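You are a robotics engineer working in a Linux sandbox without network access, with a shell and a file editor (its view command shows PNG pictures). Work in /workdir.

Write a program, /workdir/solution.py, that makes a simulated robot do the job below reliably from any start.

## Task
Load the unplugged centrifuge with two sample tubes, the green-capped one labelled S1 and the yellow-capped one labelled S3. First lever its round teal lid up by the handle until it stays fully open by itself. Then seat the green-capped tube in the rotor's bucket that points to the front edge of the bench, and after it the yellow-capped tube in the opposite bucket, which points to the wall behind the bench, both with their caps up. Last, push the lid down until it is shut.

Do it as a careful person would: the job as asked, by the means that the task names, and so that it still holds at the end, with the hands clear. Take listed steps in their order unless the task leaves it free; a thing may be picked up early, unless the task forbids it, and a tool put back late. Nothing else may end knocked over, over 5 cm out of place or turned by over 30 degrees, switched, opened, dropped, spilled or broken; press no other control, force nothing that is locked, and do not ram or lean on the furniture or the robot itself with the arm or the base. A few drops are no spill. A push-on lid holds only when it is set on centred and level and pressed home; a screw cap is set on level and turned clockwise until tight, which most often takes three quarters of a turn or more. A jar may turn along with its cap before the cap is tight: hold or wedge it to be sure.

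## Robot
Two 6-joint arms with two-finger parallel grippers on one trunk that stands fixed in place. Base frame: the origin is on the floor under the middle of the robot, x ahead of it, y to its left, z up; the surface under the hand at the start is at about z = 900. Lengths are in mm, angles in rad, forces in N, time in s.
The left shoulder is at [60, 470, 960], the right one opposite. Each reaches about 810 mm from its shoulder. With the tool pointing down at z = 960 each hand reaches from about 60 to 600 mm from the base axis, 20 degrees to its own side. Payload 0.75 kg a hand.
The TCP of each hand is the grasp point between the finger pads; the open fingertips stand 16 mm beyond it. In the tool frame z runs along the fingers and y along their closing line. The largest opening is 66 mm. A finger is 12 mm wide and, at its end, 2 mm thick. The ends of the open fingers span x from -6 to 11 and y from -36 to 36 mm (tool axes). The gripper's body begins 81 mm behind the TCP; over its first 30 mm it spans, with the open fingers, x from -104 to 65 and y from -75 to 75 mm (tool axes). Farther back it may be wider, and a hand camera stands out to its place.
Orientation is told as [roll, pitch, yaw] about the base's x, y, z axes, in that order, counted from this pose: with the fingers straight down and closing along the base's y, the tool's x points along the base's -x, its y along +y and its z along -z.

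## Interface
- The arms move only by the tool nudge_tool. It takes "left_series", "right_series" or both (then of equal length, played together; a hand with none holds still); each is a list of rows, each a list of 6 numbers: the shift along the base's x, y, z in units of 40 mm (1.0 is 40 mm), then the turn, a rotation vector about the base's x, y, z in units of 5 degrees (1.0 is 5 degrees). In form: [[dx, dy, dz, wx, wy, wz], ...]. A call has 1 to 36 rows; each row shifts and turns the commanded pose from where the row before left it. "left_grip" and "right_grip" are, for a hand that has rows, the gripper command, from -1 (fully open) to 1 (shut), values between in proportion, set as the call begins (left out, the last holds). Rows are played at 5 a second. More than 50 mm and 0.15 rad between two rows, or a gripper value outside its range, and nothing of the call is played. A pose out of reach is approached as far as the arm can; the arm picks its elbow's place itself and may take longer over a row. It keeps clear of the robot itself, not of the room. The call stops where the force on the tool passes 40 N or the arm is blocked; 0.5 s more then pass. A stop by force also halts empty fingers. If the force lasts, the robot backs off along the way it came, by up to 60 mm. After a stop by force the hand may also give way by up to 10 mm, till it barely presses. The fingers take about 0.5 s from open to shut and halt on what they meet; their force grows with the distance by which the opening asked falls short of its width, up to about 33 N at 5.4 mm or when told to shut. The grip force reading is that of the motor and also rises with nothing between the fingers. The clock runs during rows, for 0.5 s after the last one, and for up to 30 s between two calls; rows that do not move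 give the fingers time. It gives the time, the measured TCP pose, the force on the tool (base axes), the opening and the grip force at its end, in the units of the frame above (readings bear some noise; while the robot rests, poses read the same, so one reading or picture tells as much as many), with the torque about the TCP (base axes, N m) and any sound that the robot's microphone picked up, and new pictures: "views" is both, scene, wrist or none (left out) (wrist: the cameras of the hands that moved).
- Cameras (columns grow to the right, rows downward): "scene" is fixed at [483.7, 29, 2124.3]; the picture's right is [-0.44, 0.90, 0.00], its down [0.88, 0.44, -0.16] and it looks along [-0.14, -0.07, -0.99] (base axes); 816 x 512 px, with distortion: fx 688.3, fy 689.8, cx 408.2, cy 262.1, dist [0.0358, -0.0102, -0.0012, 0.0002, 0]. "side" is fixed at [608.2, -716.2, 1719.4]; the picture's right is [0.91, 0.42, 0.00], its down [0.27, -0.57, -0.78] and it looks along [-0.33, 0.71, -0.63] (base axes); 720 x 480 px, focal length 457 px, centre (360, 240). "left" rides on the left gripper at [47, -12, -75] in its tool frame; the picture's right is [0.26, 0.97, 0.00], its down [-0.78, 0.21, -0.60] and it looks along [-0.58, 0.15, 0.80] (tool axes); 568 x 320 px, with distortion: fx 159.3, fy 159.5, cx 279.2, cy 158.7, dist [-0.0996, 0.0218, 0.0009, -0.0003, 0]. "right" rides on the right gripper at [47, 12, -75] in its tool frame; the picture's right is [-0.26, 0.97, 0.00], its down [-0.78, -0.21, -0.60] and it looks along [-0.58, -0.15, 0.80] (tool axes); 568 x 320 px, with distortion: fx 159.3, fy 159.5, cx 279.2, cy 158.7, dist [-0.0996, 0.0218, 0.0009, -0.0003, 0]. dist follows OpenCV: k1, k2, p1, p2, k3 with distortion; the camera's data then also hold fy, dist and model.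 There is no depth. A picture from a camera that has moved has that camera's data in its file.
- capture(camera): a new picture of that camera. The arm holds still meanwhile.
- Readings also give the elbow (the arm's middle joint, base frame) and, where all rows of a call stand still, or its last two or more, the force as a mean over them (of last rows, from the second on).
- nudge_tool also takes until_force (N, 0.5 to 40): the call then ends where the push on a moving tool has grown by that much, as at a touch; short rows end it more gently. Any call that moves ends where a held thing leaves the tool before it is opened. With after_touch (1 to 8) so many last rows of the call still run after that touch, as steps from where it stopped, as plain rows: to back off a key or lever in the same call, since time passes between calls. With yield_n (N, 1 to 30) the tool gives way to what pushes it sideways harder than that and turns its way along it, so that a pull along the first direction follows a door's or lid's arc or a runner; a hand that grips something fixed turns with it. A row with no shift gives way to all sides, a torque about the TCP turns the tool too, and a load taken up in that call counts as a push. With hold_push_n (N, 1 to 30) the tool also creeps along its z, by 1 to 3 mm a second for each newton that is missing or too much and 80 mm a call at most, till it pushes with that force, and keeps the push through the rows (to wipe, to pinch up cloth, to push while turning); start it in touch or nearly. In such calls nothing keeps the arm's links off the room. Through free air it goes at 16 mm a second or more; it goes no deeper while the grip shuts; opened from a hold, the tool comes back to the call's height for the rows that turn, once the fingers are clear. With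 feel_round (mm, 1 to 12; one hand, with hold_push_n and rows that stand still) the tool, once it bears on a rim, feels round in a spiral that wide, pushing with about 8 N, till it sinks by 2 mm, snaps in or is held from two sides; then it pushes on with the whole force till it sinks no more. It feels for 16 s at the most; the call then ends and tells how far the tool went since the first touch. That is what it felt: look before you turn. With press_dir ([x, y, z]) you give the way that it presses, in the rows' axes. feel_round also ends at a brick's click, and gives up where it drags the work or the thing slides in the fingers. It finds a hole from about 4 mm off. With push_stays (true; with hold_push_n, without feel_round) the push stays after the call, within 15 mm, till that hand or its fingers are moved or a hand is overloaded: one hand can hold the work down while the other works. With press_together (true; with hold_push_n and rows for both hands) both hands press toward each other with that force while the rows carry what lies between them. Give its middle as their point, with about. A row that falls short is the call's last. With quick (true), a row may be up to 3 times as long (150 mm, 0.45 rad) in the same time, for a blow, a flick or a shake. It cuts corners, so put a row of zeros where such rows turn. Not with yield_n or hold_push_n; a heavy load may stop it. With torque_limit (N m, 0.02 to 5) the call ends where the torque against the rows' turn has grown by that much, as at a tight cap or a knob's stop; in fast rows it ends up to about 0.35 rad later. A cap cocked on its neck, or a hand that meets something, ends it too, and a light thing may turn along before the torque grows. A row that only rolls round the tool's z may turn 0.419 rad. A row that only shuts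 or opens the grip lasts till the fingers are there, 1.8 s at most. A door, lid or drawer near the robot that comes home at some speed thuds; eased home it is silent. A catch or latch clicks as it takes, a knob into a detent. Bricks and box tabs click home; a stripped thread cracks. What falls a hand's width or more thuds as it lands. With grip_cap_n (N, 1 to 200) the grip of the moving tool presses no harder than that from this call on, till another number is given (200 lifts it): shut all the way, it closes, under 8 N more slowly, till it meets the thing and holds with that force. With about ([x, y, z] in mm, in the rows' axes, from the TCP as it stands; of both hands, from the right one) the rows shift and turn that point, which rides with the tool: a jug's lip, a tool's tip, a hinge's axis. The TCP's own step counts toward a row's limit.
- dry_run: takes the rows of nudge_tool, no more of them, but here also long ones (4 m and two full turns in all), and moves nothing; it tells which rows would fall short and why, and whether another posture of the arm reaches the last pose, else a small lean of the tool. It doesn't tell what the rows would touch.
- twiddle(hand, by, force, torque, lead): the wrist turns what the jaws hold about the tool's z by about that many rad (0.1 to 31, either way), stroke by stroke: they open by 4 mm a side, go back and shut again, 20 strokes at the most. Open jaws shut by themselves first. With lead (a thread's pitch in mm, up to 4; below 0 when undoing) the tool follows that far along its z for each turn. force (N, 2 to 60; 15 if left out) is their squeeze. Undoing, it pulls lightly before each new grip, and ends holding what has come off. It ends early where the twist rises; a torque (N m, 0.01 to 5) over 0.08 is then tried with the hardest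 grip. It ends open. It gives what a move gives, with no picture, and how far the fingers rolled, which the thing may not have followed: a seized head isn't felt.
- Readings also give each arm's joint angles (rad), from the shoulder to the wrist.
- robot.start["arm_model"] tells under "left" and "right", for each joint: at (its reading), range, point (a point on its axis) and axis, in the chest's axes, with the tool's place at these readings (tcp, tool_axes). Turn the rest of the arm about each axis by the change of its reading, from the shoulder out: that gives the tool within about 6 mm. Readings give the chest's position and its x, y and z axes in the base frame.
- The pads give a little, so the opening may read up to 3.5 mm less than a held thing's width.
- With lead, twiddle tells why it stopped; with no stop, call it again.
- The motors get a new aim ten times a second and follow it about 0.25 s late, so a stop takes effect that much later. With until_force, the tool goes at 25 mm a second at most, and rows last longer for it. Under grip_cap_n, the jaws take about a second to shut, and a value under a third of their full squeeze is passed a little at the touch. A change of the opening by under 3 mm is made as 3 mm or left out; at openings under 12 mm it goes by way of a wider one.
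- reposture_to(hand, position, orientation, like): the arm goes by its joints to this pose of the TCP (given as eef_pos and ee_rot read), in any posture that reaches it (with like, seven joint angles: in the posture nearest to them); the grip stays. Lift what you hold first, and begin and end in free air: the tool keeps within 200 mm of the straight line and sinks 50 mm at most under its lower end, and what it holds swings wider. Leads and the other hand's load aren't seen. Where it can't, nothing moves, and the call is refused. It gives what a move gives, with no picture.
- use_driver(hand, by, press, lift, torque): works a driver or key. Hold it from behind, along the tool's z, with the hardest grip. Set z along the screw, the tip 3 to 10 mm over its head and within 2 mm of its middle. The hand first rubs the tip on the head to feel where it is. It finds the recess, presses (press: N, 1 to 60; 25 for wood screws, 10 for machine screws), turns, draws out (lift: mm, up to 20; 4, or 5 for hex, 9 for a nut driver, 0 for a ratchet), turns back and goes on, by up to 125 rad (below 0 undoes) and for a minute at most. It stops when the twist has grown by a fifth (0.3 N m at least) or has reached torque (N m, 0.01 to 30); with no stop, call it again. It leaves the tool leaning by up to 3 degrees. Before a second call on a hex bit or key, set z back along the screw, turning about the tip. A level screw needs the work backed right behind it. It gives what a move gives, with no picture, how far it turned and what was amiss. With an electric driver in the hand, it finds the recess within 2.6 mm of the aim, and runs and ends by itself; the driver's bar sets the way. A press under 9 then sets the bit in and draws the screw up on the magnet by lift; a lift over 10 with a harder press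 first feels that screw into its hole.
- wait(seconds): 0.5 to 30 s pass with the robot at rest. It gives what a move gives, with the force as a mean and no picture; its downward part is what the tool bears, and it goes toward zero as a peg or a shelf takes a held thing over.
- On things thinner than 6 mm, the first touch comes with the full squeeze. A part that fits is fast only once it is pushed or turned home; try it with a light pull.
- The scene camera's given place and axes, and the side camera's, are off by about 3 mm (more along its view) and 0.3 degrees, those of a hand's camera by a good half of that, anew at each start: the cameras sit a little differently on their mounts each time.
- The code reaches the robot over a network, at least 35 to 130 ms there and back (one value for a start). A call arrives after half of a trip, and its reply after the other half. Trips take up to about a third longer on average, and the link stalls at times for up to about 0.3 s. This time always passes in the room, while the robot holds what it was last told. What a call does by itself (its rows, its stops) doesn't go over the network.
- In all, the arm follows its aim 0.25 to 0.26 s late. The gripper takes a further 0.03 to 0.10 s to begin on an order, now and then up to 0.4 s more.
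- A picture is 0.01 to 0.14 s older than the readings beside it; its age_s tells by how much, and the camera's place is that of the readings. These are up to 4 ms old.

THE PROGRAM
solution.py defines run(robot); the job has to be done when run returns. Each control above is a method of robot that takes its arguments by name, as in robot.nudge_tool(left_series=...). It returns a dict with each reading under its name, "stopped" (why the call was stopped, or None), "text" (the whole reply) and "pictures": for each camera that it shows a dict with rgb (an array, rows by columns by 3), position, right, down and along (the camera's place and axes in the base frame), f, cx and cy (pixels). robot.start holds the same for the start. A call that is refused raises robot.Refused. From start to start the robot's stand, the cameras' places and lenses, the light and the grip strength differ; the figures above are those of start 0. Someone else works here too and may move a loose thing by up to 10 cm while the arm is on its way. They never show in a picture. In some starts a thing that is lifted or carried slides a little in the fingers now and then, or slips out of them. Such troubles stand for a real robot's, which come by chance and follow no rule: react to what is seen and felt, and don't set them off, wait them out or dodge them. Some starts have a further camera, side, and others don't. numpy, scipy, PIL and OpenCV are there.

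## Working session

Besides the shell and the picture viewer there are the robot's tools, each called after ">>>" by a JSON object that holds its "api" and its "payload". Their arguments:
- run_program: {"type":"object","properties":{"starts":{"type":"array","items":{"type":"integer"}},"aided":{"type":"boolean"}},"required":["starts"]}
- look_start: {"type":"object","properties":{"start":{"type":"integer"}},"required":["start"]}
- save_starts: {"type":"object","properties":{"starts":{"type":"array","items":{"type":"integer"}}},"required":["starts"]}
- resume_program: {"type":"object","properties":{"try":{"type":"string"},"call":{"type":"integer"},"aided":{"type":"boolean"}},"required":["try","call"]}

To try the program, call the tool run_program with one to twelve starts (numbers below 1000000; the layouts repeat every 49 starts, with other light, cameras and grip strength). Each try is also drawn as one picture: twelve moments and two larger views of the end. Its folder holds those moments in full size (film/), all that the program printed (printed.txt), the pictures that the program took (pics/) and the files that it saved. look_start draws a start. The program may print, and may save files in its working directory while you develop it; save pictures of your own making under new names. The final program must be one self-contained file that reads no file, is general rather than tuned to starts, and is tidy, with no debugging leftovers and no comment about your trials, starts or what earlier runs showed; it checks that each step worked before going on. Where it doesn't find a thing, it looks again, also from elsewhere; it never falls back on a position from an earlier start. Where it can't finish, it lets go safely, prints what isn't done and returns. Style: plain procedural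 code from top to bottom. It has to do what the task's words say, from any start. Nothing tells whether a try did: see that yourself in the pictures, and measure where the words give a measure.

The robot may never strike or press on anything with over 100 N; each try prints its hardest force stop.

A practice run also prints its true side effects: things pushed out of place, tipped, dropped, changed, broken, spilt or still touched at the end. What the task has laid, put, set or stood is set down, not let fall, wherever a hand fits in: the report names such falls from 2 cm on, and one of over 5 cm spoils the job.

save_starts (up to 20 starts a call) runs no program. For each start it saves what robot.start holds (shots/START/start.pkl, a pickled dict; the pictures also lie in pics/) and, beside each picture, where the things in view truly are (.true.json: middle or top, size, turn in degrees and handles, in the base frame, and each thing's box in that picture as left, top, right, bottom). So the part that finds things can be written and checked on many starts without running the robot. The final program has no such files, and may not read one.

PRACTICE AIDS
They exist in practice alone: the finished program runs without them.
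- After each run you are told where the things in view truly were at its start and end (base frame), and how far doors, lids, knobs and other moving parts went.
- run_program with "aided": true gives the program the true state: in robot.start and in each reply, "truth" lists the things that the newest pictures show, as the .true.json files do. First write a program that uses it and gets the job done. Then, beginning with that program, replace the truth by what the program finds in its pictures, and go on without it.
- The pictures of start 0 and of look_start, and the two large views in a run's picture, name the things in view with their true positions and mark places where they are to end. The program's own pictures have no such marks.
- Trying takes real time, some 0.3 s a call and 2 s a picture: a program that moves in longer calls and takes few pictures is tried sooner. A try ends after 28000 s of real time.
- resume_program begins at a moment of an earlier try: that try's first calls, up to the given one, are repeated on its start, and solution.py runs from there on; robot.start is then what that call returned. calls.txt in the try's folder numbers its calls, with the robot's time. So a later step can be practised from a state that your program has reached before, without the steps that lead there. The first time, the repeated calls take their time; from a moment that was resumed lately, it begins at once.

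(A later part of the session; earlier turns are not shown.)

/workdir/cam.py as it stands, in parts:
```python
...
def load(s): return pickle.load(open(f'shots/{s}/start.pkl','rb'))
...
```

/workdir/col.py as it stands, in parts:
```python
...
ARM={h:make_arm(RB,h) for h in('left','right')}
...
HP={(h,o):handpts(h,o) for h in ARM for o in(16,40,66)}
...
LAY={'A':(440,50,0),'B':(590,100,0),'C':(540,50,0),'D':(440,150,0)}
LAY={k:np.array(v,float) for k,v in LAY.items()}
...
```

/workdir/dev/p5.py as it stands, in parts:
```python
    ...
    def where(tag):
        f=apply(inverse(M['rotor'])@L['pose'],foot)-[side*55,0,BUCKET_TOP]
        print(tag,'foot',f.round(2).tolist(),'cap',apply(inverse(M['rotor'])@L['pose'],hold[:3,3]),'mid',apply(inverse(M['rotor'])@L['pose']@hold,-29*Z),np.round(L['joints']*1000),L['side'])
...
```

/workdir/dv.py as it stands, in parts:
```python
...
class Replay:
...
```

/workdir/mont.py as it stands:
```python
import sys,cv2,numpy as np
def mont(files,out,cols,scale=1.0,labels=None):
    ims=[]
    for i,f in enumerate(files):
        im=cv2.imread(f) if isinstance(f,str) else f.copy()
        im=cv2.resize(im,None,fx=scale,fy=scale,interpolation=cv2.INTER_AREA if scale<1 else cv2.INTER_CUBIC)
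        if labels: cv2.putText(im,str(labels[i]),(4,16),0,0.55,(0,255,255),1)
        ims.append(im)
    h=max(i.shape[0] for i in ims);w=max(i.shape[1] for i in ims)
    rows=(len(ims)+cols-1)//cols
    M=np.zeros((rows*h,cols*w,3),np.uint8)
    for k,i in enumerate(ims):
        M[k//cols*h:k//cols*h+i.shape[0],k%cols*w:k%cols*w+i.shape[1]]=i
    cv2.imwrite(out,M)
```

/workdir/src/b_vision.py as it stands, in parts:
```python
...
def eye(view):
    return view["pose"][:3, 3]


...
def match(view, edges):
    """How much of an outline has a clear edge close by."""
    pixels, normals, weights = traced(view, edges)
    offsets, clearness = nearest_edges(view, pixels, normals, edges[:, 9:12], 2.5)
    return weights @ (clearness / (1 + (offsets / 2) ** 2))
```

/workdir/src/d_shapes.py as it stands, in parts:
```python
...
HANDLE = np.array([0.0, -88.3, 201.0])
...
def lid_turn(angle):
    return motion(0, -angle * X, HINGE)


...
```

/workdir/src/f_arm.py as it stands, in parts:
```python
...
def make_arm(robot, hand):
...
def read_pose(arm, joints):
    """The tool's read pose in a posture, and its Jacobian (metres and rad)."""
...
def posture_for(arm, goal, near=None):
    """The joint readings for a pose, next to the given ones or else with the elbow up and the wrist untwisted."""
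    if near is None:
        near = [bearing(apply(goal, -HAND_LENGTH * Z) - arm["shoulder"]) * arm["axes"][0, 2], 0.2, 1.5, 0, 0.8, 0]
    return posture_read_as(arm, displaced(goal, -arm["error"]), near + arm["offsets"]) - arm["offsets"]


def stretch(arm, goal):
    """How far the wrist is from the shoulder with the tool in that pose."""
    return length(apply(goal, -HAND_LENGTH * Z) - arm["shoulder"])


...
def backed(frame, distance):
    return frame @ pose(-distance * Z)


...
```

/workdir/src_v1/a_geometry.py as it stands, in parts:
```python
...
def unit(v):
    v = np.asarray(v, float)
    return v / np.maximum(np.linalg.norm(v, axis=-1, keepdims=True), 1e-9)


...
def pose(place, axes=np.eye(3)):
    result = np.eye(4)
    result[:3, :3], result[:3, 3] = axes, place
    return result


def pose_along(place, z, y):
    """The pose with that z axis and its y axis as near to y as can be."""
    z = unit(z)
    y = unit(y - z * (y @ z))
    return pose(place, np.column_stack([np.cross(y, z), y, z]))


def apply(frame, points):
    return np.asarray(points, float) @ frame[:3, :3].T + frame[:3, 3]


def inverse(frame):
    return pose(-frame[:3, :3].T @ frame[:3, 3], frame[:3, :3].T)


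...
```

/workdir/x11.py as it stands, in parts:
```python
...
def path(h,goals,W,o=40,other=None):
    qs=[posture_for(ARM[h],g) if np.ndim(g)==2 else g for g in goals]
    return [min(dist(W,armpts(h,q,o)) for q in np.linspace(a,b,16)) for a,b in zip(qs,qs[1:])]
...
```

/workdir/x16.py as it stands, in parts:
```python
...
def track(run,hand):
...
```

View /workdir/m.png

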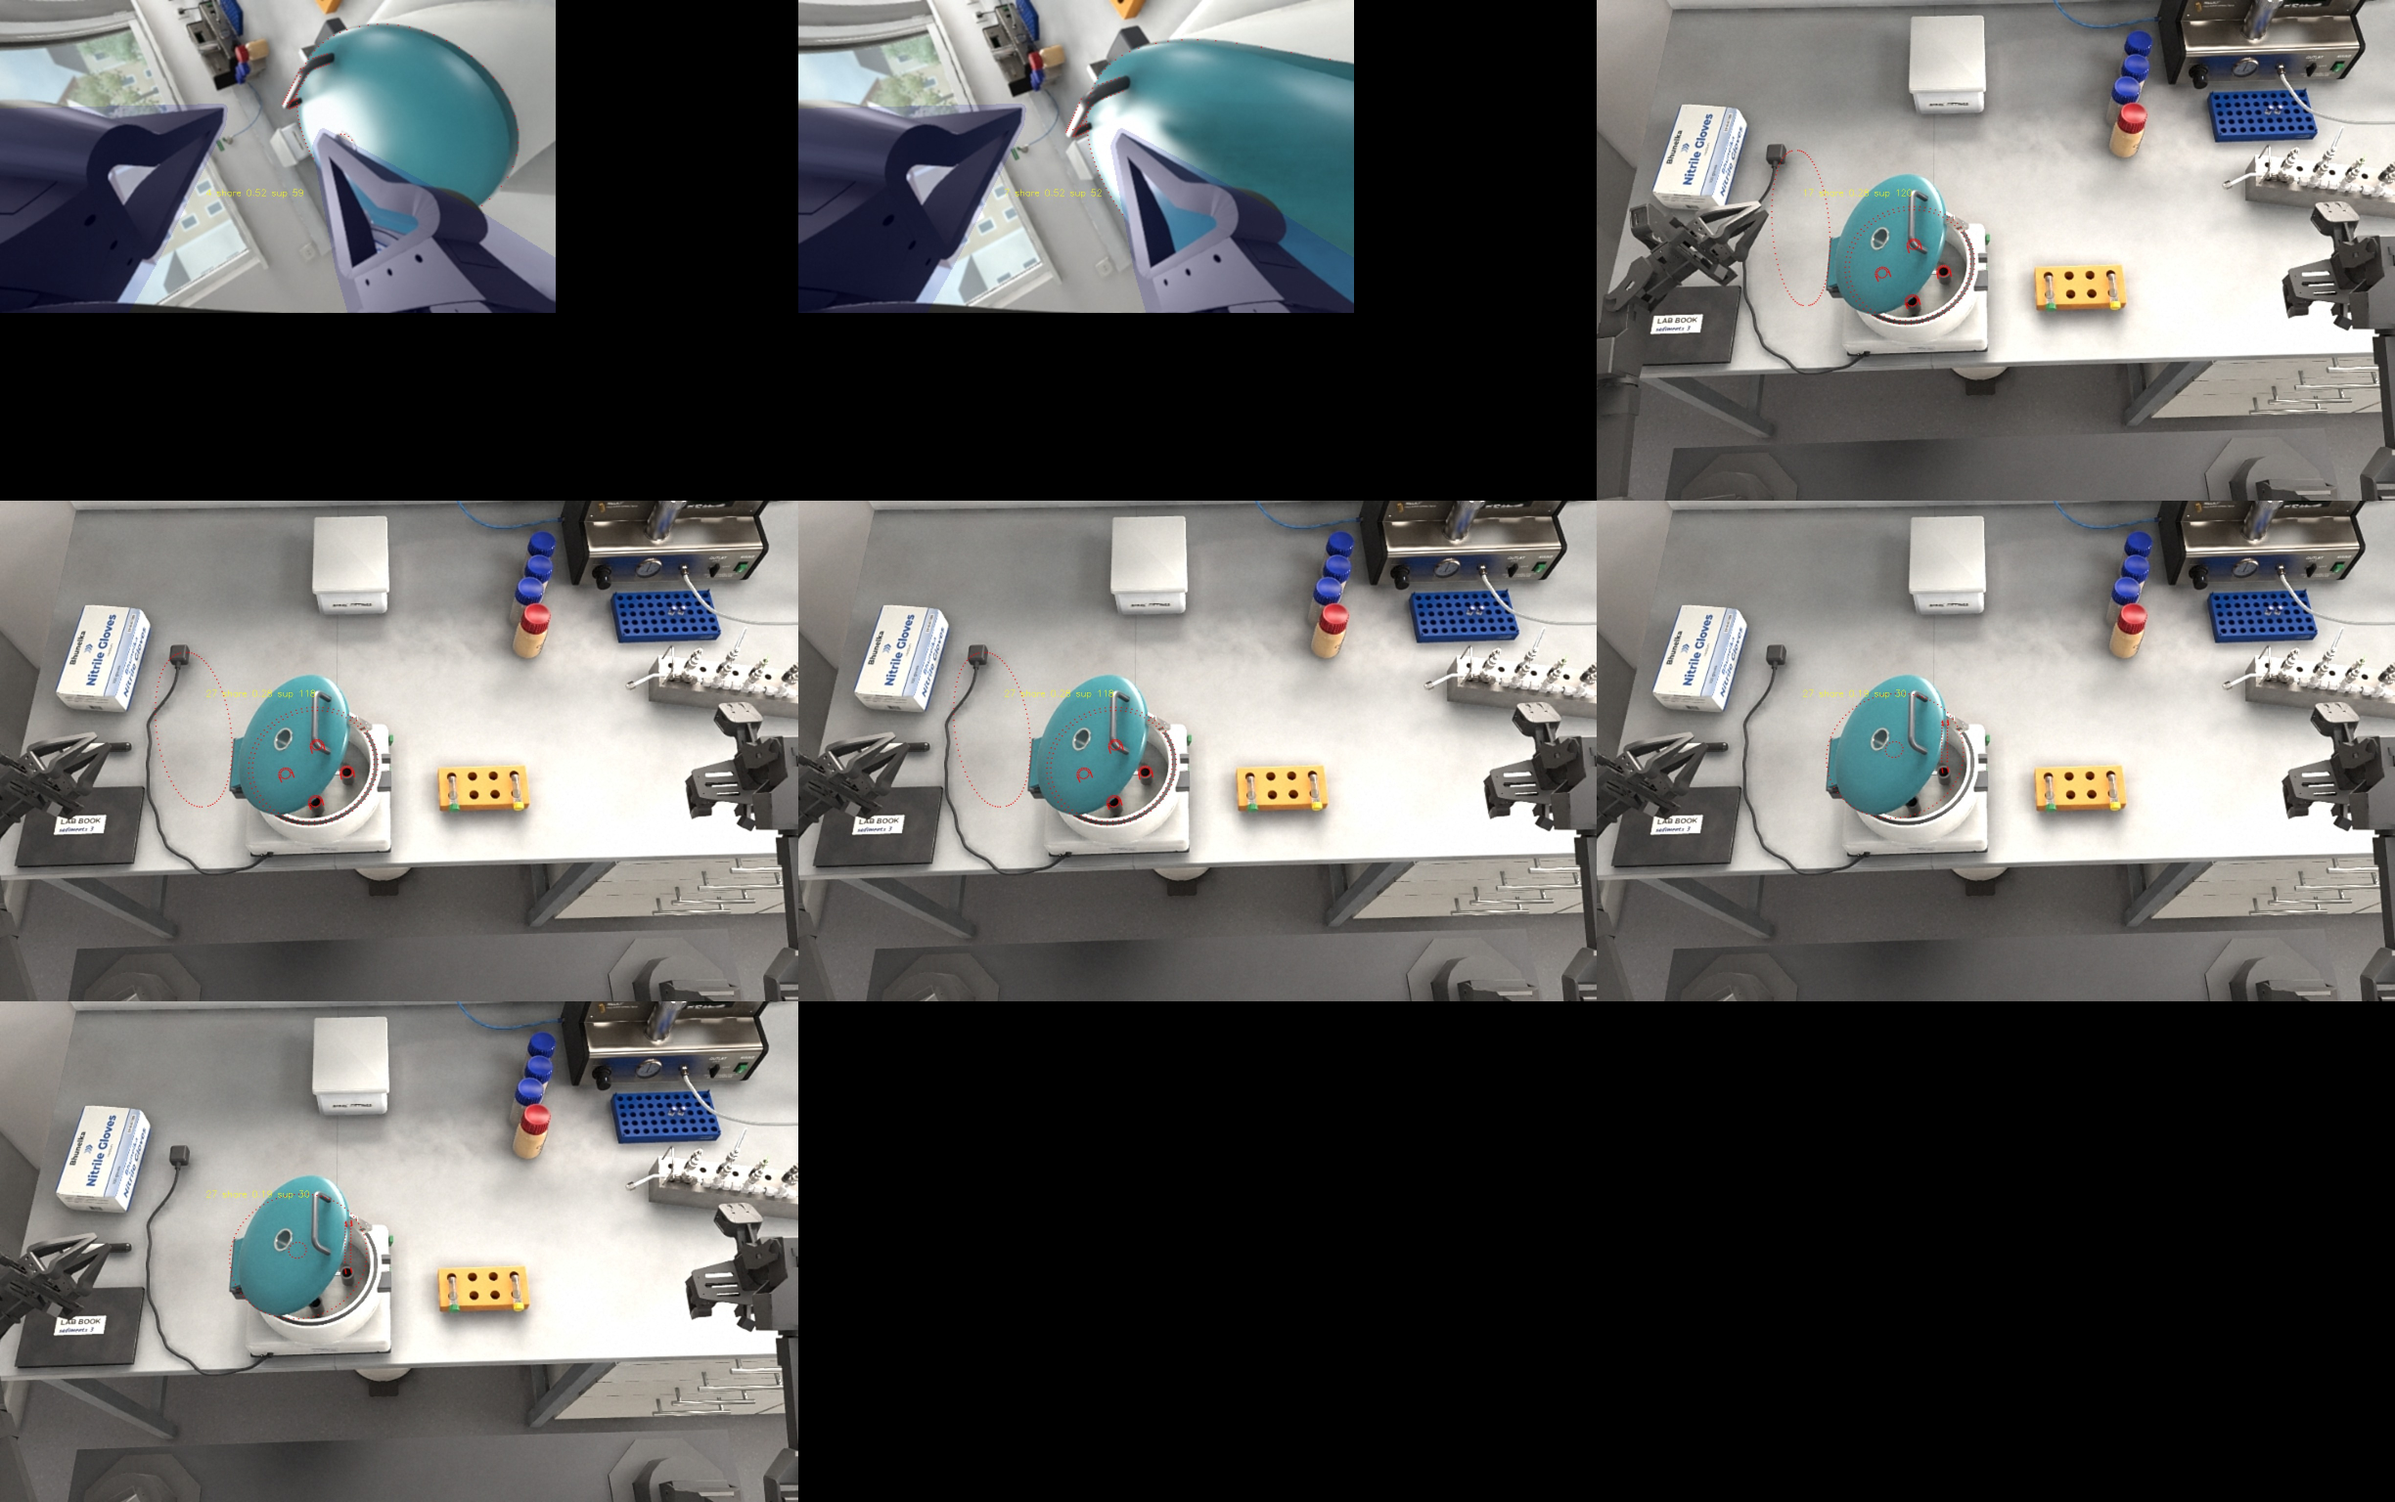

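```bash
cd /workdir && cat fz.py; python fz.py 021_start21 300,20,820,330 4 7; cat > x35.py <<'E'
from dv import *
for d in sorted(glob.glob('runs/021_*')+glob.glob('runs/019_*')):
    R=Replay(os.path.basename(d));out=[]
    for e in R.log[7:16]:
        if e[1]=='nudge_tool' and (e[3]['left_finger_gap']<33): 
            out.append((np.round(e[3]['left_wrist_force']).astype(int).tolist()))
            if e[3]['left_finger_gap']<30: print(d[5:],out,e[3]['left_finger_gap'],'moved by grip',np.array(e[3]['left_eef_pos'])-p);break
            p=np.array(e[3]['left_eef_pos'])
E
python x35.py
```

```text
import sys,glob,cv2
from mont import mont
run=sys.argv[1];fs=[];x0,y0,x1,y1=map(int,sys.argv[2].split(','));lab=[]
for a in sys.argv[3:]:
    n,_,k=a.partition(':')
    g=sorted(glob.glob(f'runs/{run}/fit_{int(n):03d}_*'))
    for f in ([g[int(k)]] if k else g): fs.append(cv2.imread(f)[y0:y1,x0:x1]);lab.append(a)
cols=min(len(fs),max(1,int(1500/(x1-x0)/1.5)))
mont(fs,'m.png',cols,1.5,lab)
019_start10 [[-7, 9, -4], [-9, 11, -2], [-7, 5, 5]] 7.3 moved by grip [ 1.5  0.8 -1. ]
019_start11 [[-8, 9, -3], [-15, 18, -4], [-11, 13, 1]] 8.1 moved by grip [0.5 0.1 0. ]
019_start13 [[-6, 10, -4], [-8, 10, -3], [-6, 3, 10]] 9.3 moved by grip [ 1.3  0.3 -0.5]
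019_start19 [[-12, 14, -4], [-15, 15, 1], [0, -4, 16], [5, -10, 21], [7, -15, 21], [13, -22, 27]] 26.9 moved by grip [-0.4  1.1  0.1]
019_start2 [[-13, 15, -6], [-15, 18, -3], [-3, 0, 9], [4, -12, 17], [7, -16, 19], [6, -15, 22]] 17.1 moved by grip [ 0.1  1.4 -0.4]
019_start20 [[-11, 13, -4], [-16, 19, -6], [12, -21, 22]] 9.8 moved by grip [1.3 1.  0.6]
019_start3 [[-6, 11, -2], [-10, 12, -3], [-2, -1, 12]] 6.8 moved by grip [ 0.8 -0.1  0.3]
019_start36 [[-3, 4, 2], [-14, 19, -5], [-5, 3, 9]] 9.0 moved by grip [-0.1  0.9 -1. ]
019_start4 [[-2, 5, 0], [-9, 11, -2], [0, -4, 10], [0, -7, 12], [5, -11, 15], [5, -10, 16]] 13.7 moved by grip [-0.1  1.4 -0.6]
019_start7 [[-7, 8, -5], [-10, 10, -2], [-2, -5, 14], [-2, -9, 15], [-2, -14, 20], [2, -19, 28]] 25.9 moved by grip [-0.5  0.9 -0.3]
019_start8 [[-9, 12, -5], [-15, 18, -4], [-2, -3, 10], [1, -9, 16], [3, -10, 13], [8, -15, 20]] 12.2 moved by grip [-0.3  1.6 -1.3]
019_start9 [[-5, 11, -2], [-8, 14, -3], [-7, 11, 0]] 7.4 moved by grip [ 1.  -0.3 -0.4]
021_start10 [[-3, 3, 2], [-9, 11, -1], [-6, 4, 5]] 8.6 moved by grip [ 1.   0.7 -0.8]
021_start12 [[-8, 11, -4], [-11, 14, -3], [-11, 17, 0]] 7.2 moved by grip [ 1.1 -0.5  0.2]
021_start14 [[-11, 13, -4], [-17, 19, -2], [-3, 0, 10], [5, -13, 18], [-3, 1, 8], [12, -22, 27]] 15.9 moved by grip [-0.2  1.7 -0.7]
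021_start15 [[-7, 12, -3], [-10, 14, -4], [-2, 2, 2]] 8.0 moved by grip [ 0.9 -1.3  0.9]
021_start16 [[-1, -2, 5], [-9, 11, 0], [0, -8, 14], [1, -11, 15], [-1, -17, 20], [-1, -16, 22]] 23.9 moved by grip [-0.4  0.7 -0.4]
021_start17 [[-7, 10, -2], [-16, 18, -2], [-4, 0, 10], [2, -6, 14], [6, -14, 16], [7, -16, 19]] 16.3 moved by grip [ 0.   1.4 -0.6]
021_start18 [[-8, 12, -6], [-11, 15, -5], [-8, 12, 0]] 7.4 moved by grip [-0.1 -1.1  2.1]
021_start21 [[0, -2, 8], [-12, 12, 3], [-3, -6, 16], [-4, -9, 19], [-2, -13, 24], [1, 2, 1]] 26.7 moved by grip [0.1 0.6 0.8]
021_start23 [[-7, 10, -3], [-10, 12, -3], [-6, 1, 10]] 9.4 moved by grip [ 0.8  0.6 -0.4]
021_start24 [[-12, 13, -6], [-19, 20, -5], [4, -8, 16], [-2, -2, 12], [12, -20, 22], [5, -11, 19]] 16.5 moved by grip [-0.3  1.3 -0.6]
021_start3 [[-7, 14, -5], [-10, 13, -3], [-10, 15, 0]] 6.9 moved by grip [ 1.1 -0.1  0.3]
021_start50 [[-11, 10, -3], [-18, 14, 2], [-1, -6, 20], [-1, -3, 6], [11, -16, 2]] 9.7 moved by grip [ 2.9 43.8 86.1]
```

View /workdir/m.png

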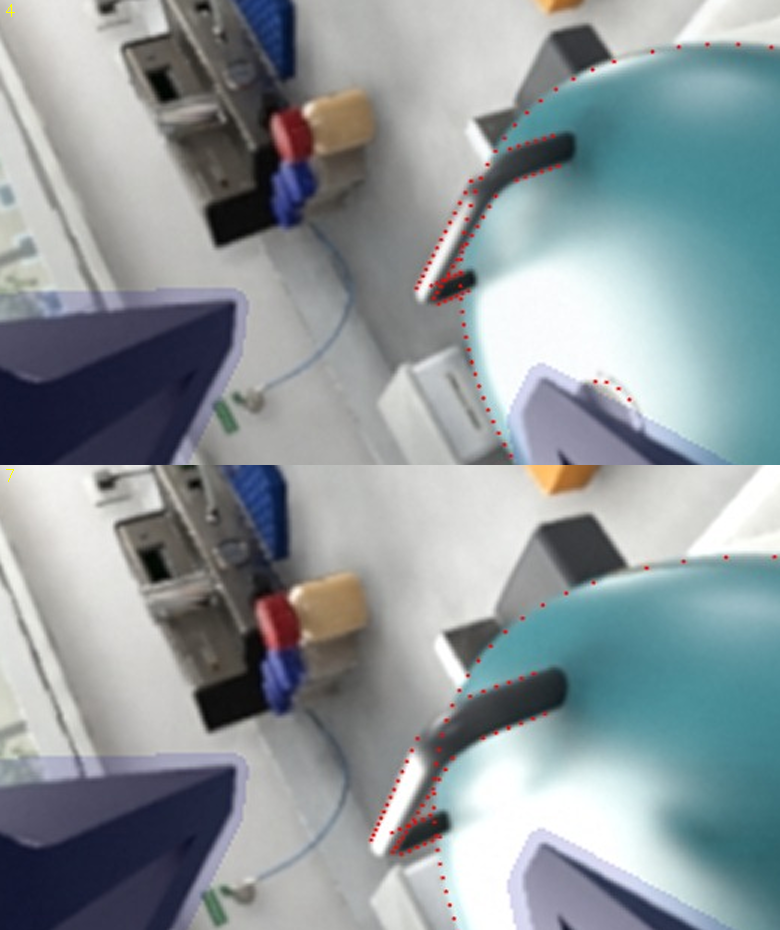

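```bash
cd /workdir && cat > x36.py <<'E'
from col import *
arm=ARM['left']
def hg(c,angle,s0,rate=.45,depth=0,hx=-15):
    along = unit(HANDLE - apply(inverse(c), arm["shoulder"]))[0]
    slope = np.radians(s0)-rate*angle
    z = along * X - np.sqrt(1 - along ** 2) * (np.cos(slope) * Y + np.sin(slope) * Z)
    return backed(c @ pose_along(apply(lid_turn(angle), HANDLE+hx*X), z, np.cross(X, z)),depth)
def top(P):
    r=np.hypot(P[:,0],P[:,1]);return P[:,2]-np.where(r<119,np.interp(r,[0,20,40,100,118],[176,176,174,168,163]),100)
if __name__=='__main__':
  for k,C in LAY.items():
    c=pose(C+900*Z)
    for s0,d in((38,0),(38,6),(44,0),(44,6),(50,6),(56,6)):
        G=hg(c,0,s0,depth=d);P=HP['left',40];h=top(apply(inverse(c)@G,P));i=h.argmin()
        print(k,s0,d,'clear %.0f'%h[i],P[i],'stretch %.0f'%stretch(arm,G),posture_for(arm,G).round(2).tolist())
E
python x36.py; ls runs/021_start16/film; python - <<'E'
import pickle,numpy as np
L=pickle.load(open('/workdir/runs/021_start16/log.pkl','rb'))
for e in L[7:15]:
    r=e[3]
    if 'left_eef_pos' in r: print(e[0],r['time'],r['left_eef_pos'],r['left_ee_rot'],r['left_wrist_force'],r['left_wrist_torque'],r['left_finger_gap'],r['left_grip_force'],r['left_joint angles'])
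E
```

```text
A 38 0 clear 3 [ 9. 22. 17.] stretch 514 [0.99, 0.34, 1.31, -0.31, 0.47, 1.5]
A 38 6 clear 6 [ 9. 22. 17.] stretch 511 [0.99, 0.32, 1.33, -0.31, 0.47, 1.51]
A 44 0 clear 3 [ 9. 22. 17.] stretch 528 [1.01, 0.37, 1.22, -0.32, 0.62, 1.44]
A 44 6 clear 6 [ 9. 22. 17.] stretch 526 [1.01, 0.35, 1.24, -0.32, 0.62, 1.45]
A 50 6 clear 6 [ 9. 22. 17.] stretch 541 [1.02, 0.39, 1.13, -0.33, 0.77, 1.39]
A 56 6 clear 7 [ 9. 22. 17.] stretch 557 [1.04, 0.45, 1.01, -0.35, 0.92, 1.33]
B 38 0 clear -4 [ 22.  75. -81.] stretch 556 [0.77, 0.56, 1.02, -0.31, 0.45, 1.39]
B 38 6 clear -1 [ 22.  75. -81.] stretch 552 [0.77, 0.53, 1.05, -0.32, 0.44, 1.4]
B 44 0 clear 3 [ 9. 22. 17.] stretch 566 [0.78, 0.59, 0.93, -0.33, 0.58, 1.32]
B 44 6 clear 6 [ 9. 22. 17.] stretch 562 [0.78, 0.56, 0.96, -0.34, 0.57, 1.33]
B 50 6 clear 6 [ 9. 22. 17.] stretch 573 [0.8, 0.6, 0.86, -0.36, 0.7, 1.27]
B 56 6 clear 7 [ 9. 22. 17.] stretch 584 [0.81, 0.66, 0.73, -0.38, 0.84, 1.2]
C 38 0 clear 0 [ 22.  75. -81.] stretch 562 [0.87, 0.57, 0.96, -0.27, 0.53, 1.39]
C 38 6 clear 3 [ 22.  75. -81.] stretch 559 [0.87, 0.55, 0.99, -0.28, 0.53, 1.4]
C 44 0 clear 3 [ 9. 22. 17.] stretch 574 [0.88, 0.62, 0.84, -0.29, 0.68, 1.33]
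C 44 6 clear 6 [ 9. 22. 17.] stretch 571 [0.88, 0.59, 0.88, -0.3, 0.68, 1.34]
C 50 6 clear 6 [ 9. 22. 17.] stretch 584 [0.9, 0.65, 0.73, -0.32, 0.83, 1.27]
C 56 6 clear 7 [ 9. 22. 17.] stretch 597 [0.91, 0.75, 0.53, -0.34, 1.01, 1.2]
D 38 0 clear 1 [ 22.  75. -81.] stretch 439 [0.89, 0.06, 1.72, -0.49, 0.31, 1.64]
D 38 6 clear 4 [ 22.  75. -81.] stretch 436 [0.9, 0.04, 1.73, -0.49, 0.32, 1.64]
D 44 0 clear 3 [ 9. 22. 17.] stretch 452 [0.91, 0.08, 1.65, -0.46, 0.44, 1.55]
D 44 6 clear 6 [ 9. 22. 17.] stretch 450 [0.91, 0.06, 1.66, -0.46, 0.44, 1.55]
D 50 6 clear 6 [ 9. 22. 17.] stretch 464 [0.93, 0.09, 1.59, -0.46, 0.57, 1.48]
D 56 6 clear 7 [ 9. 22. 17.] stretch 478 [0.95, 0.12, 1.52, -0.48, 0.7, 1.42]
00_0s.png
01_19s.png
02_45s.png
03_55s.png
04_74s.png
05_95s.png
06_132s.png
07_171s.png
08_195s.png
09_244s.png
10_290s.png
11_338s.png
7 13.7 [392.0, 90.0, 1134.0] [-1.087, -0.377, 0.663] [-0.9, -1.5, 5.0] [0.22, 0.26, 0.21] 31.9 0.2 [0.927, -0.098, 0.0, 1.815, -0.559, 0.361, 1.772]
8 15.7 [420.1, 63.8, 1104.8] [-1.089, -0.382, 0.663] [-8.8, 10.6, -0.2] [0.32, 0.27, 0.25] 31.9 0.0 [0.909, 0.042, 0.0, 1.752, -0.663, 0.288, 1.874]
9 16.8 [419.5, 62.2, 1106.4] [-1.11, -0.388, 0.654] [-0.3, -8.3, 13.8] [1.25, 1.06, 0.63] 31.9 0.1 [0.908, 0.04, 0.0, 1.761, -0.679, 0.257, 1.88]
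10 18.0 [419.4, 62.9, 1108.3] [-1.127, -0.381, 0.663] [1.0, -10.6, 14.7] [0.97, 1.0, 0.34] 31.9 0.1 [0.906, 0.035, 0.0, 1.772, -0.724, 0.237, 1.932]
11 19.1 [417.9, 63.0, 1109.9] [-1.145, -0.379, 0.656] [-1.2, -17.2, 19.7] [1.65, 1.27, 0.85] 31.9 0.1 [0.901, 0.028, 0.0, 1.785, -0.738, 0.209, 1.943]
12 25.7 [417.5, 63.7, 1109.5] [-1.143, -0.371, 0.654] [-0.7, -16.5, 21.6] [4.09, 3.62, 1.13] 23.9 18.4 [0.899, 0.024, 0.0, 1.787, -0.707, 0.208, 1.916]
13 32.7 [423.5, 122.0, 1209.0] [-1.278, -0.201, 0.712] [14.4, -17.0, 2.3] [-0.16, -0.11, 0.03] 9.9 24.0 [0.742, -0.157, 0.0, 1.73, 0.192, 0.291, 1.161]
14 39.7 [424.3, 244.4, 1278.2] [-1.498, -0.017, 0.74] [16.8, -12.4, 6.1] [-0.06, 0.01, 0.24] 9.9 24.4 [0.33, -0.377, 0.0, 1.841, 1.237, 0.532, 0.323]
```

```bash
cd /workdir && cat > x34.py <<'E'
from x16 import *
np.set_printoptions(precision=1,suppress=True,linewidth=200,sign=' ')
D=pickle.load(open('track.pkl','rb'))
for r in('020_start20','021_start16','021_start21','021_start14','021_start17'): D[r]=track(r,'left')
rows=[]
for run,T in D.items():
    R=Replay(run);arm=make_arm(R,'left')
    for a,b in zip(T,T[1:]):
        rep=R.log[b['n']][3]
        if np.abs(a['Q']-b['Q']).max()<.08 and not rep['stopped']:
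            rows.append((read_pose(arm,b['Q'])[1],(b['A']-b['Q'])-(a['A']-a['Q']),np.array(b['F'])-a['F'],np.array(rep['left_wrist_torque'])-R.log[a['n']][3]['left_wrist_torque']))
print(len(rows))
for name,M in [('pos',lambda J:np.linalg.pinv(J[:3].T)),('full',lambda J:np.linalg.pinv(J.T)[:3])]+[('damp%g'%l,lambda J,l=l:(np.linalg.solve(J@J.T+l*np.eye(6),J))[:3]) for l in(1e-4,1e-3,1e-2)]:
    A=np.vstack([-M(J)*d for J,d,F,T in rows]);y=np.concatenate([F for J,d,F,T in rows])
    K=np.linalg.lstsq(A,y,rcond=None)[0];print(name,K,y.std().round(1),(y-A@K).std().round(1))
A=np.array([-J.T@np.r_[F,T] for J,d,F,T in rows]);d=np.array([r[1] for r in rows]);print((A*d).sum(0)/(d*d).sum(0),[round(np.corrcoef(A[:,j],d[:,j])[0,1],2).item() for j in range(6)])
E
python x34.py
```

```text
802
pos [    101.9     125.8     452.7     206.5     455.5  358574. ] 11.2 8.9
full [ 255.1   85.6   95.6  -48.3 -311.5   39.7] 11.2 9.7
damp0.0001 [ 257.5   87.4  100.1  -47.4 -315.2   38.3] 11.2 9.7
damp0.001 [ 265.4   78.7  128.7  -43.9 -318.1   30.9] 11.2 9.8
damp0.01 [ 260.8   58.4  266.9  -76.1 -239.6   35.9] 11.2 9.9
[ 109.8  107.   239.8    6.6   75.8    0.3] [0.25, 0.15, 0.48, 0.11, 0.16, 0.03]
```

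```bash
cd /workdir && cat > ins.py <<'E'
import re,glob,sys,numpy as np
for f in sorted(glob.glob(f'runs/{sys.argv[1]}_*/printed.txt')):
    out=[]
    for l in open(f):
        m=re.match(r'\[(\d+)\] (line|push) \[([^\]]*)\]',l)
        if m:
            v=np.array(m[3].split(),float);out.append('.' if m[2]=='line' else '%.0f'%v[2] if v[2]<-4 else '<%.1f,%.1f,%.1f>'%tuple(v))
        m=re.match(r'\s+hold\[(\d+)\] (.) share (\S+) slid \[([^\]]*)\] \[([^\]]*)\]',l)
        if m:
            v=np.array(m[4].split(),float);r=np.array(m[5].split(),float)
            if float(m[3])<.45 or np.linalg.norm(v)>2.5 or np.linalg.norm(r)>4: out.append('HOLD%s@%s(%s %.1fmm %.0fd)'%(m[2],m[1],m[3],np.linalg.norm(v),r[1]))
        if 'CHECKPOINT' in l: out.append('|'+l.split()[1][0].upper())
        if 'miss' in l: out.append('m')
        if 'taken back' in l: out.append('BACK')
        if 'seated ' in l and 'Done' not in l: out.append('S%.1f'%float(l.split()[1]))
        if 'stopped' in l: out.append('!'+re.search(r'\[(\d+)\]',l)[1]+('' if 'force' in l else l[l.index('stopped'):][:90]))
        if 'Not done' in l or 'Error' in l or 'Stopped' in l: out.append(l.strip())
    print(f.split('/')[1][9:],' '.join(out).replace('. .','..').replace('m m','mm'))
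E
python ins.py 021
```

```text
10 |G mm m HOLDl@62(0.59 2.8mm 1d) . -7 -20 -28 S0.0 S1.0 |Y mm mm . -5 -17 -28 S0.5 S1.0 |S
12 !10 !11 |G mm mm . -6 -17 -31 S0.0 S1.0 |Y mm mm .. -10 -19 -26 -31 S0.8 S1.0 |S
14 !13 !14 !15 !16 !17 !18 !19 !20 !21 !22 !23 !24 !25 !26 !27 !28 !43 !44 !45 !46 |G mm m .. -5 -22 -27 S0.0 S1.0 |Y mm mm mm m . <-1.2,-0.5,0.8> . -8 -21 -30 S0.6 S1.0 |S
15 !10 |G mm m . -8 -19 -31 S0.0 S1.0 |Y mm m . -10 -19 -30 S0.8 S1.0 |S
16 |G mm mm . <3.7,-2.8,0.2> HOLDl@82(0.64 0.2mm 4d) .. -8 -20 -31 S0.0 S1.0 |Y mm mm mm m .. -5 -16 -27 S0.8 S1.0 |S
17 !13 !14 !15 !16 !17 !18 !19 !20 !21 |G mm m . -8 -22 -28 S0.0 S1.0 |Y mm m . -5 -19 -28 !146 S1.0 S1.0 |S
18 !10 |G mm m . -8 -19 -31 S0.8 S1.0 |Y mm m . -10 -22 -28 S0.7 S1.0 |S
21 !13 Not done: open the lid, seat the green-capped tube, seat the yellow-capped tube, shut the lid
23 |G mm m . -7 -20 -29 S0.0 S1.0 |Y mm m .. . -7 -18 -27 S0.7 S1.0 |S
24 !13 !14 !15 !16 !17 !18 !19 !20 !21 !22 !23 !24 !25 !26 !27 !28 !44 !45 !46 !47 !48 !49 !50 !51 !52 !53 !54 |G mm m . -7 -19 -31 S0.0 S1.0 |Y mm mm mm !178 .. -8 -25 -30 S0.3 S1.0 |S
3 |G m HOLDr@44(0.55 2.5mm -0d) m HOLDr@50(0.54 2.6mm 2d) m . -10 -20 -29 S0.0 S1.0 |Y mm m . <0.5,0.5,-4.0> -16 -30 S0.8 S1.0 |S
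50 !10 |G mm m . -6 -18 -31 S0.0 S0.8 |Y HOLDr@105(0.53 3.2mm -3d) mm mm . -7 -17 -27 HOLDl@138(0.76 3.6mm -10d) S0.0 S1.0 |S
```

```bash
cd /workdir && ls && wc -l src/*.py && cat src/g_lid.py
```

```text
a.png
b.png
build.py
cam.py
col.py
dev
dv.py
fits.pkl
fm.py
fz.py
held.pkl
held2.pkl
held3.pkl
ins.py
jl.py
kin.py
m.png
mont.py
pics
pr.sh
runs
shots
solution.py
src
src_v1
start0
summ.py
track.pkl
x1.py
x10.py
x11.py
x12.py
x13.py
x14.py
x15.py
x16.py
x17.py
x18.py
x19.py
x2.py
x20.py
x21.py
x22.py
x23.py
x24.py
x25.py
x26.py
x27.py
x28.py
x29.py
x3.py
x30.py
x31.py
x32.py
x33.py
x34.py
x35.py
x36.py
x4.py
x5.py
x6.py
x7.py
x8.py
x9.py
   71 src/a_geometry.py
  239 src/b_vision.py
  142 src/d_shapes.py
  150 src/e_find.py
  232 src/f_arm.py
   39 src/f_search.py
  120 src/g_lid.py
  339 src/h_tubes.py
   33 src/i_run.py
 1365 total

# ---------------------------------------------------------------- the lid

LID_FULLY_OPEN = np.radians(100)
HANDLE_HOLD = HANDLE - 15 * X
PUSH_SPOT = np.array([-10.0, -50.0, 173.0])


def handle_grasp(arm, centrifuge, angle):
    """The tool's pose on the handle of the lid opened by angle. It turns less than the lid, round the bar."""
    along = unit(HANDLE - apply(inverse(centrifuge), arm["shoulder"]))[0]
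    slope = np.radians(38) - 0.45 * angle
    z = along * X - np.sqrt(1 - along ** 2) * (np.cos(slope) * Y + np.sin(slope) * Z)
    return centrifuge @ pose_along(apply(lid_turn(angle), HANDLE_HOLD), z, np.cross(X, z))


def lid_push(arm, centrifuge, angle):
    """The tool's pose with its fingertips on the outside of the lid opened by angle."""
    spot = apply(centrifuge @ lid_turn(angle), PUSH_SPOT)
    part = np.clip(angle / LID_FULLY_OPEN, 0, 1)
    toward = (1 - 0.55 * part) * unit(apply(centrifuge, PUSH_SPOT) - arm["shoulder"]) - 0.55 * part * centrifuge[:3, 1]
    return backed(leaning(spot, bearing(toward), np.radians(50 + 40 * part)), 17)


def lid_angle(centrifuge, point, on_lid):
    """The lid's angle when the spot on_lid of it is at that point."""
    now, shut = apply(inverse(centrifuge), point) - HINGE, on_lid - HINGE
    return np.arctan2(now[2], -now[1]) - np.arctan2(shut[2], -shut[1])


def grasp_handle(arm, machine):
    grasp, lid = handle_grasp(arm, machine["body"], machine["lid"]), machine["body"] @ lid_turn(machine["lid"])
    grip(arm, FULL_OPENING)
    for height in (25, 60):
        swing(arm, raised(backed(grasp, 100), height))
        if locate_hand(arm, look(arm), lid_outline, lid):
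            break
    else:
        return False
    settle(arm, raised(backed(grasp, 45), 10), 20, 4)
    if not locate_hand(arm, look(arm), lid_outline, lid):
        return False
    grip(arm, 32)
    settle(arm, grasp, 10, 2.5)
    return grip(arm, 0, 25) > HANDLE_RADIUS


def lever_lid(arm, machine):
    """Leads the handle along its arc until the lid is fully open or the handle is lost."""
    body, aim, arm["sag"] = machine["body"], machine["lid"], JOINT_SAG.copy()
    for _ in range(16):
        lack = LID_FULLY_OPEN - machine["lid"]
        if lack < np.radians(0.7) or arm["opening"] < HANDLE_RADIUS or aim > LID_FULLY_OPEN + np.radians(5):
            break
        step = min(lack - 0.08, 0.6) if lack > 0.14 else min(lack, 0.05)
        angles = np.linspace(aim, aim + step, int(step / 0.02) + 2)[1:]
        stopped = follow(arm, [handle_grasp(arm, body, angle) for angle in angles])
        machine["lid"] = lid_angle(body, arm["pose"][:3, 3], HANDLE)
        aim = machine["lid"] if stopped else angles[-1]
        if machine["lid"] > np.radians(85):
            refind_centrifuge(scene_view(arm["robot"]), machine)
        DBG(arm, None, 'aim %.1f lid %.1f' % (np.degrees(aim), np.degrees(machine["lid"])))


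def pass_over_lid(arm, goal):
    for tool in (arm["pose"], goal):
        way = bearing(apply(tool, -HAND_LENGTH * Z) - arm["shoulder"])
        swing(arm, leaning(arm["shoulder"] + 380 * heading(way) + 440 * Z, way, np.radians(65)))
    swing(arm, goal)


def open_lid(arm, machine):
    if not survey_centrifuge(arm, machine):
        return False
    for _ in range(4):
        if grasp_handle(arm, machine):
            lever_lid(arm, machine)
        slide(arm, arm["pose"])
        grip(arm, 32)
        slide(arm, backed(arm["pose"], 70), 12)
        if machine["lid"] < np.radians(80):
            slide(arm, raised(backed(arm["pose"], 100), 40))
        if not survey_centrifuge(arm, machine):
            return False
        if machine["lid"] > LID_FULLY_OPEN - np.radians(2):
            pass_over_lid(arm, backed(taking_pose(arm, machine), 150))
            return True
    return False


def push_lid(arm, machine):
    """Pushes the lid down with the fingertips. Tells whether its catch clicked or it came to rest on the rim."""
    body, aim, clicks = machine["body"], machine["lid"] + 0.1, arm["clicks"]
    settle(arm, lid_push(arm, body, aim), 15, 4)
    arm["sag"] = JOINT_SAG.copy()
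    for _ in range(14):
        step, before = np.clip(aim - 0.17, 0.05, 0.7), machine["lid"]
        angles = np.linspace(aim, aim - step, int(step / 0.025) + 3)[1:]
        stopped = follow(arm, [lid_push(arm, body, angle) for angle in angles])
        machine["lid"] = lid_angle(body, apply(arm["pose"], FINGER_TIP * Z), PUSH_SPOT)
        aim = machine["lid"] if stopped else angles[-1]
        DBG(arm, None, 'aim %.1f lid %.1f' % (np.degrees(aim), np.degrees(machine["lid"])))
        if before - machine["lid"] < step / 3 and machine["lid"] - aim > (0.05 if arm["clicks"] > clicks else 0.16):
            return machine["lid"] < (0.1 if arm["clicks"] > clicks else 0.04)
    return False


def shut_lid(arm, machine):
    grip(arm, 0)
    survey_centrifuge(arm, machine)
    pass_over_lid(arm, backed(lid_push(arm, machine["body"], machine["lid"]), 90))
    for _ in range(3):
        locate_hand(arm, look(arm), lid_outline, machine["body"] @ lid_turn(machine["lid"]))
        shut = push_lid(arm, machine)
        slide(arm, raised(backed(arm["pose"], 70), 50))
        if shut:
            swing(arm, raised(arm["tool"], 50))
            return True
        survey_centrifuge(arm, machine)
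    return False
```

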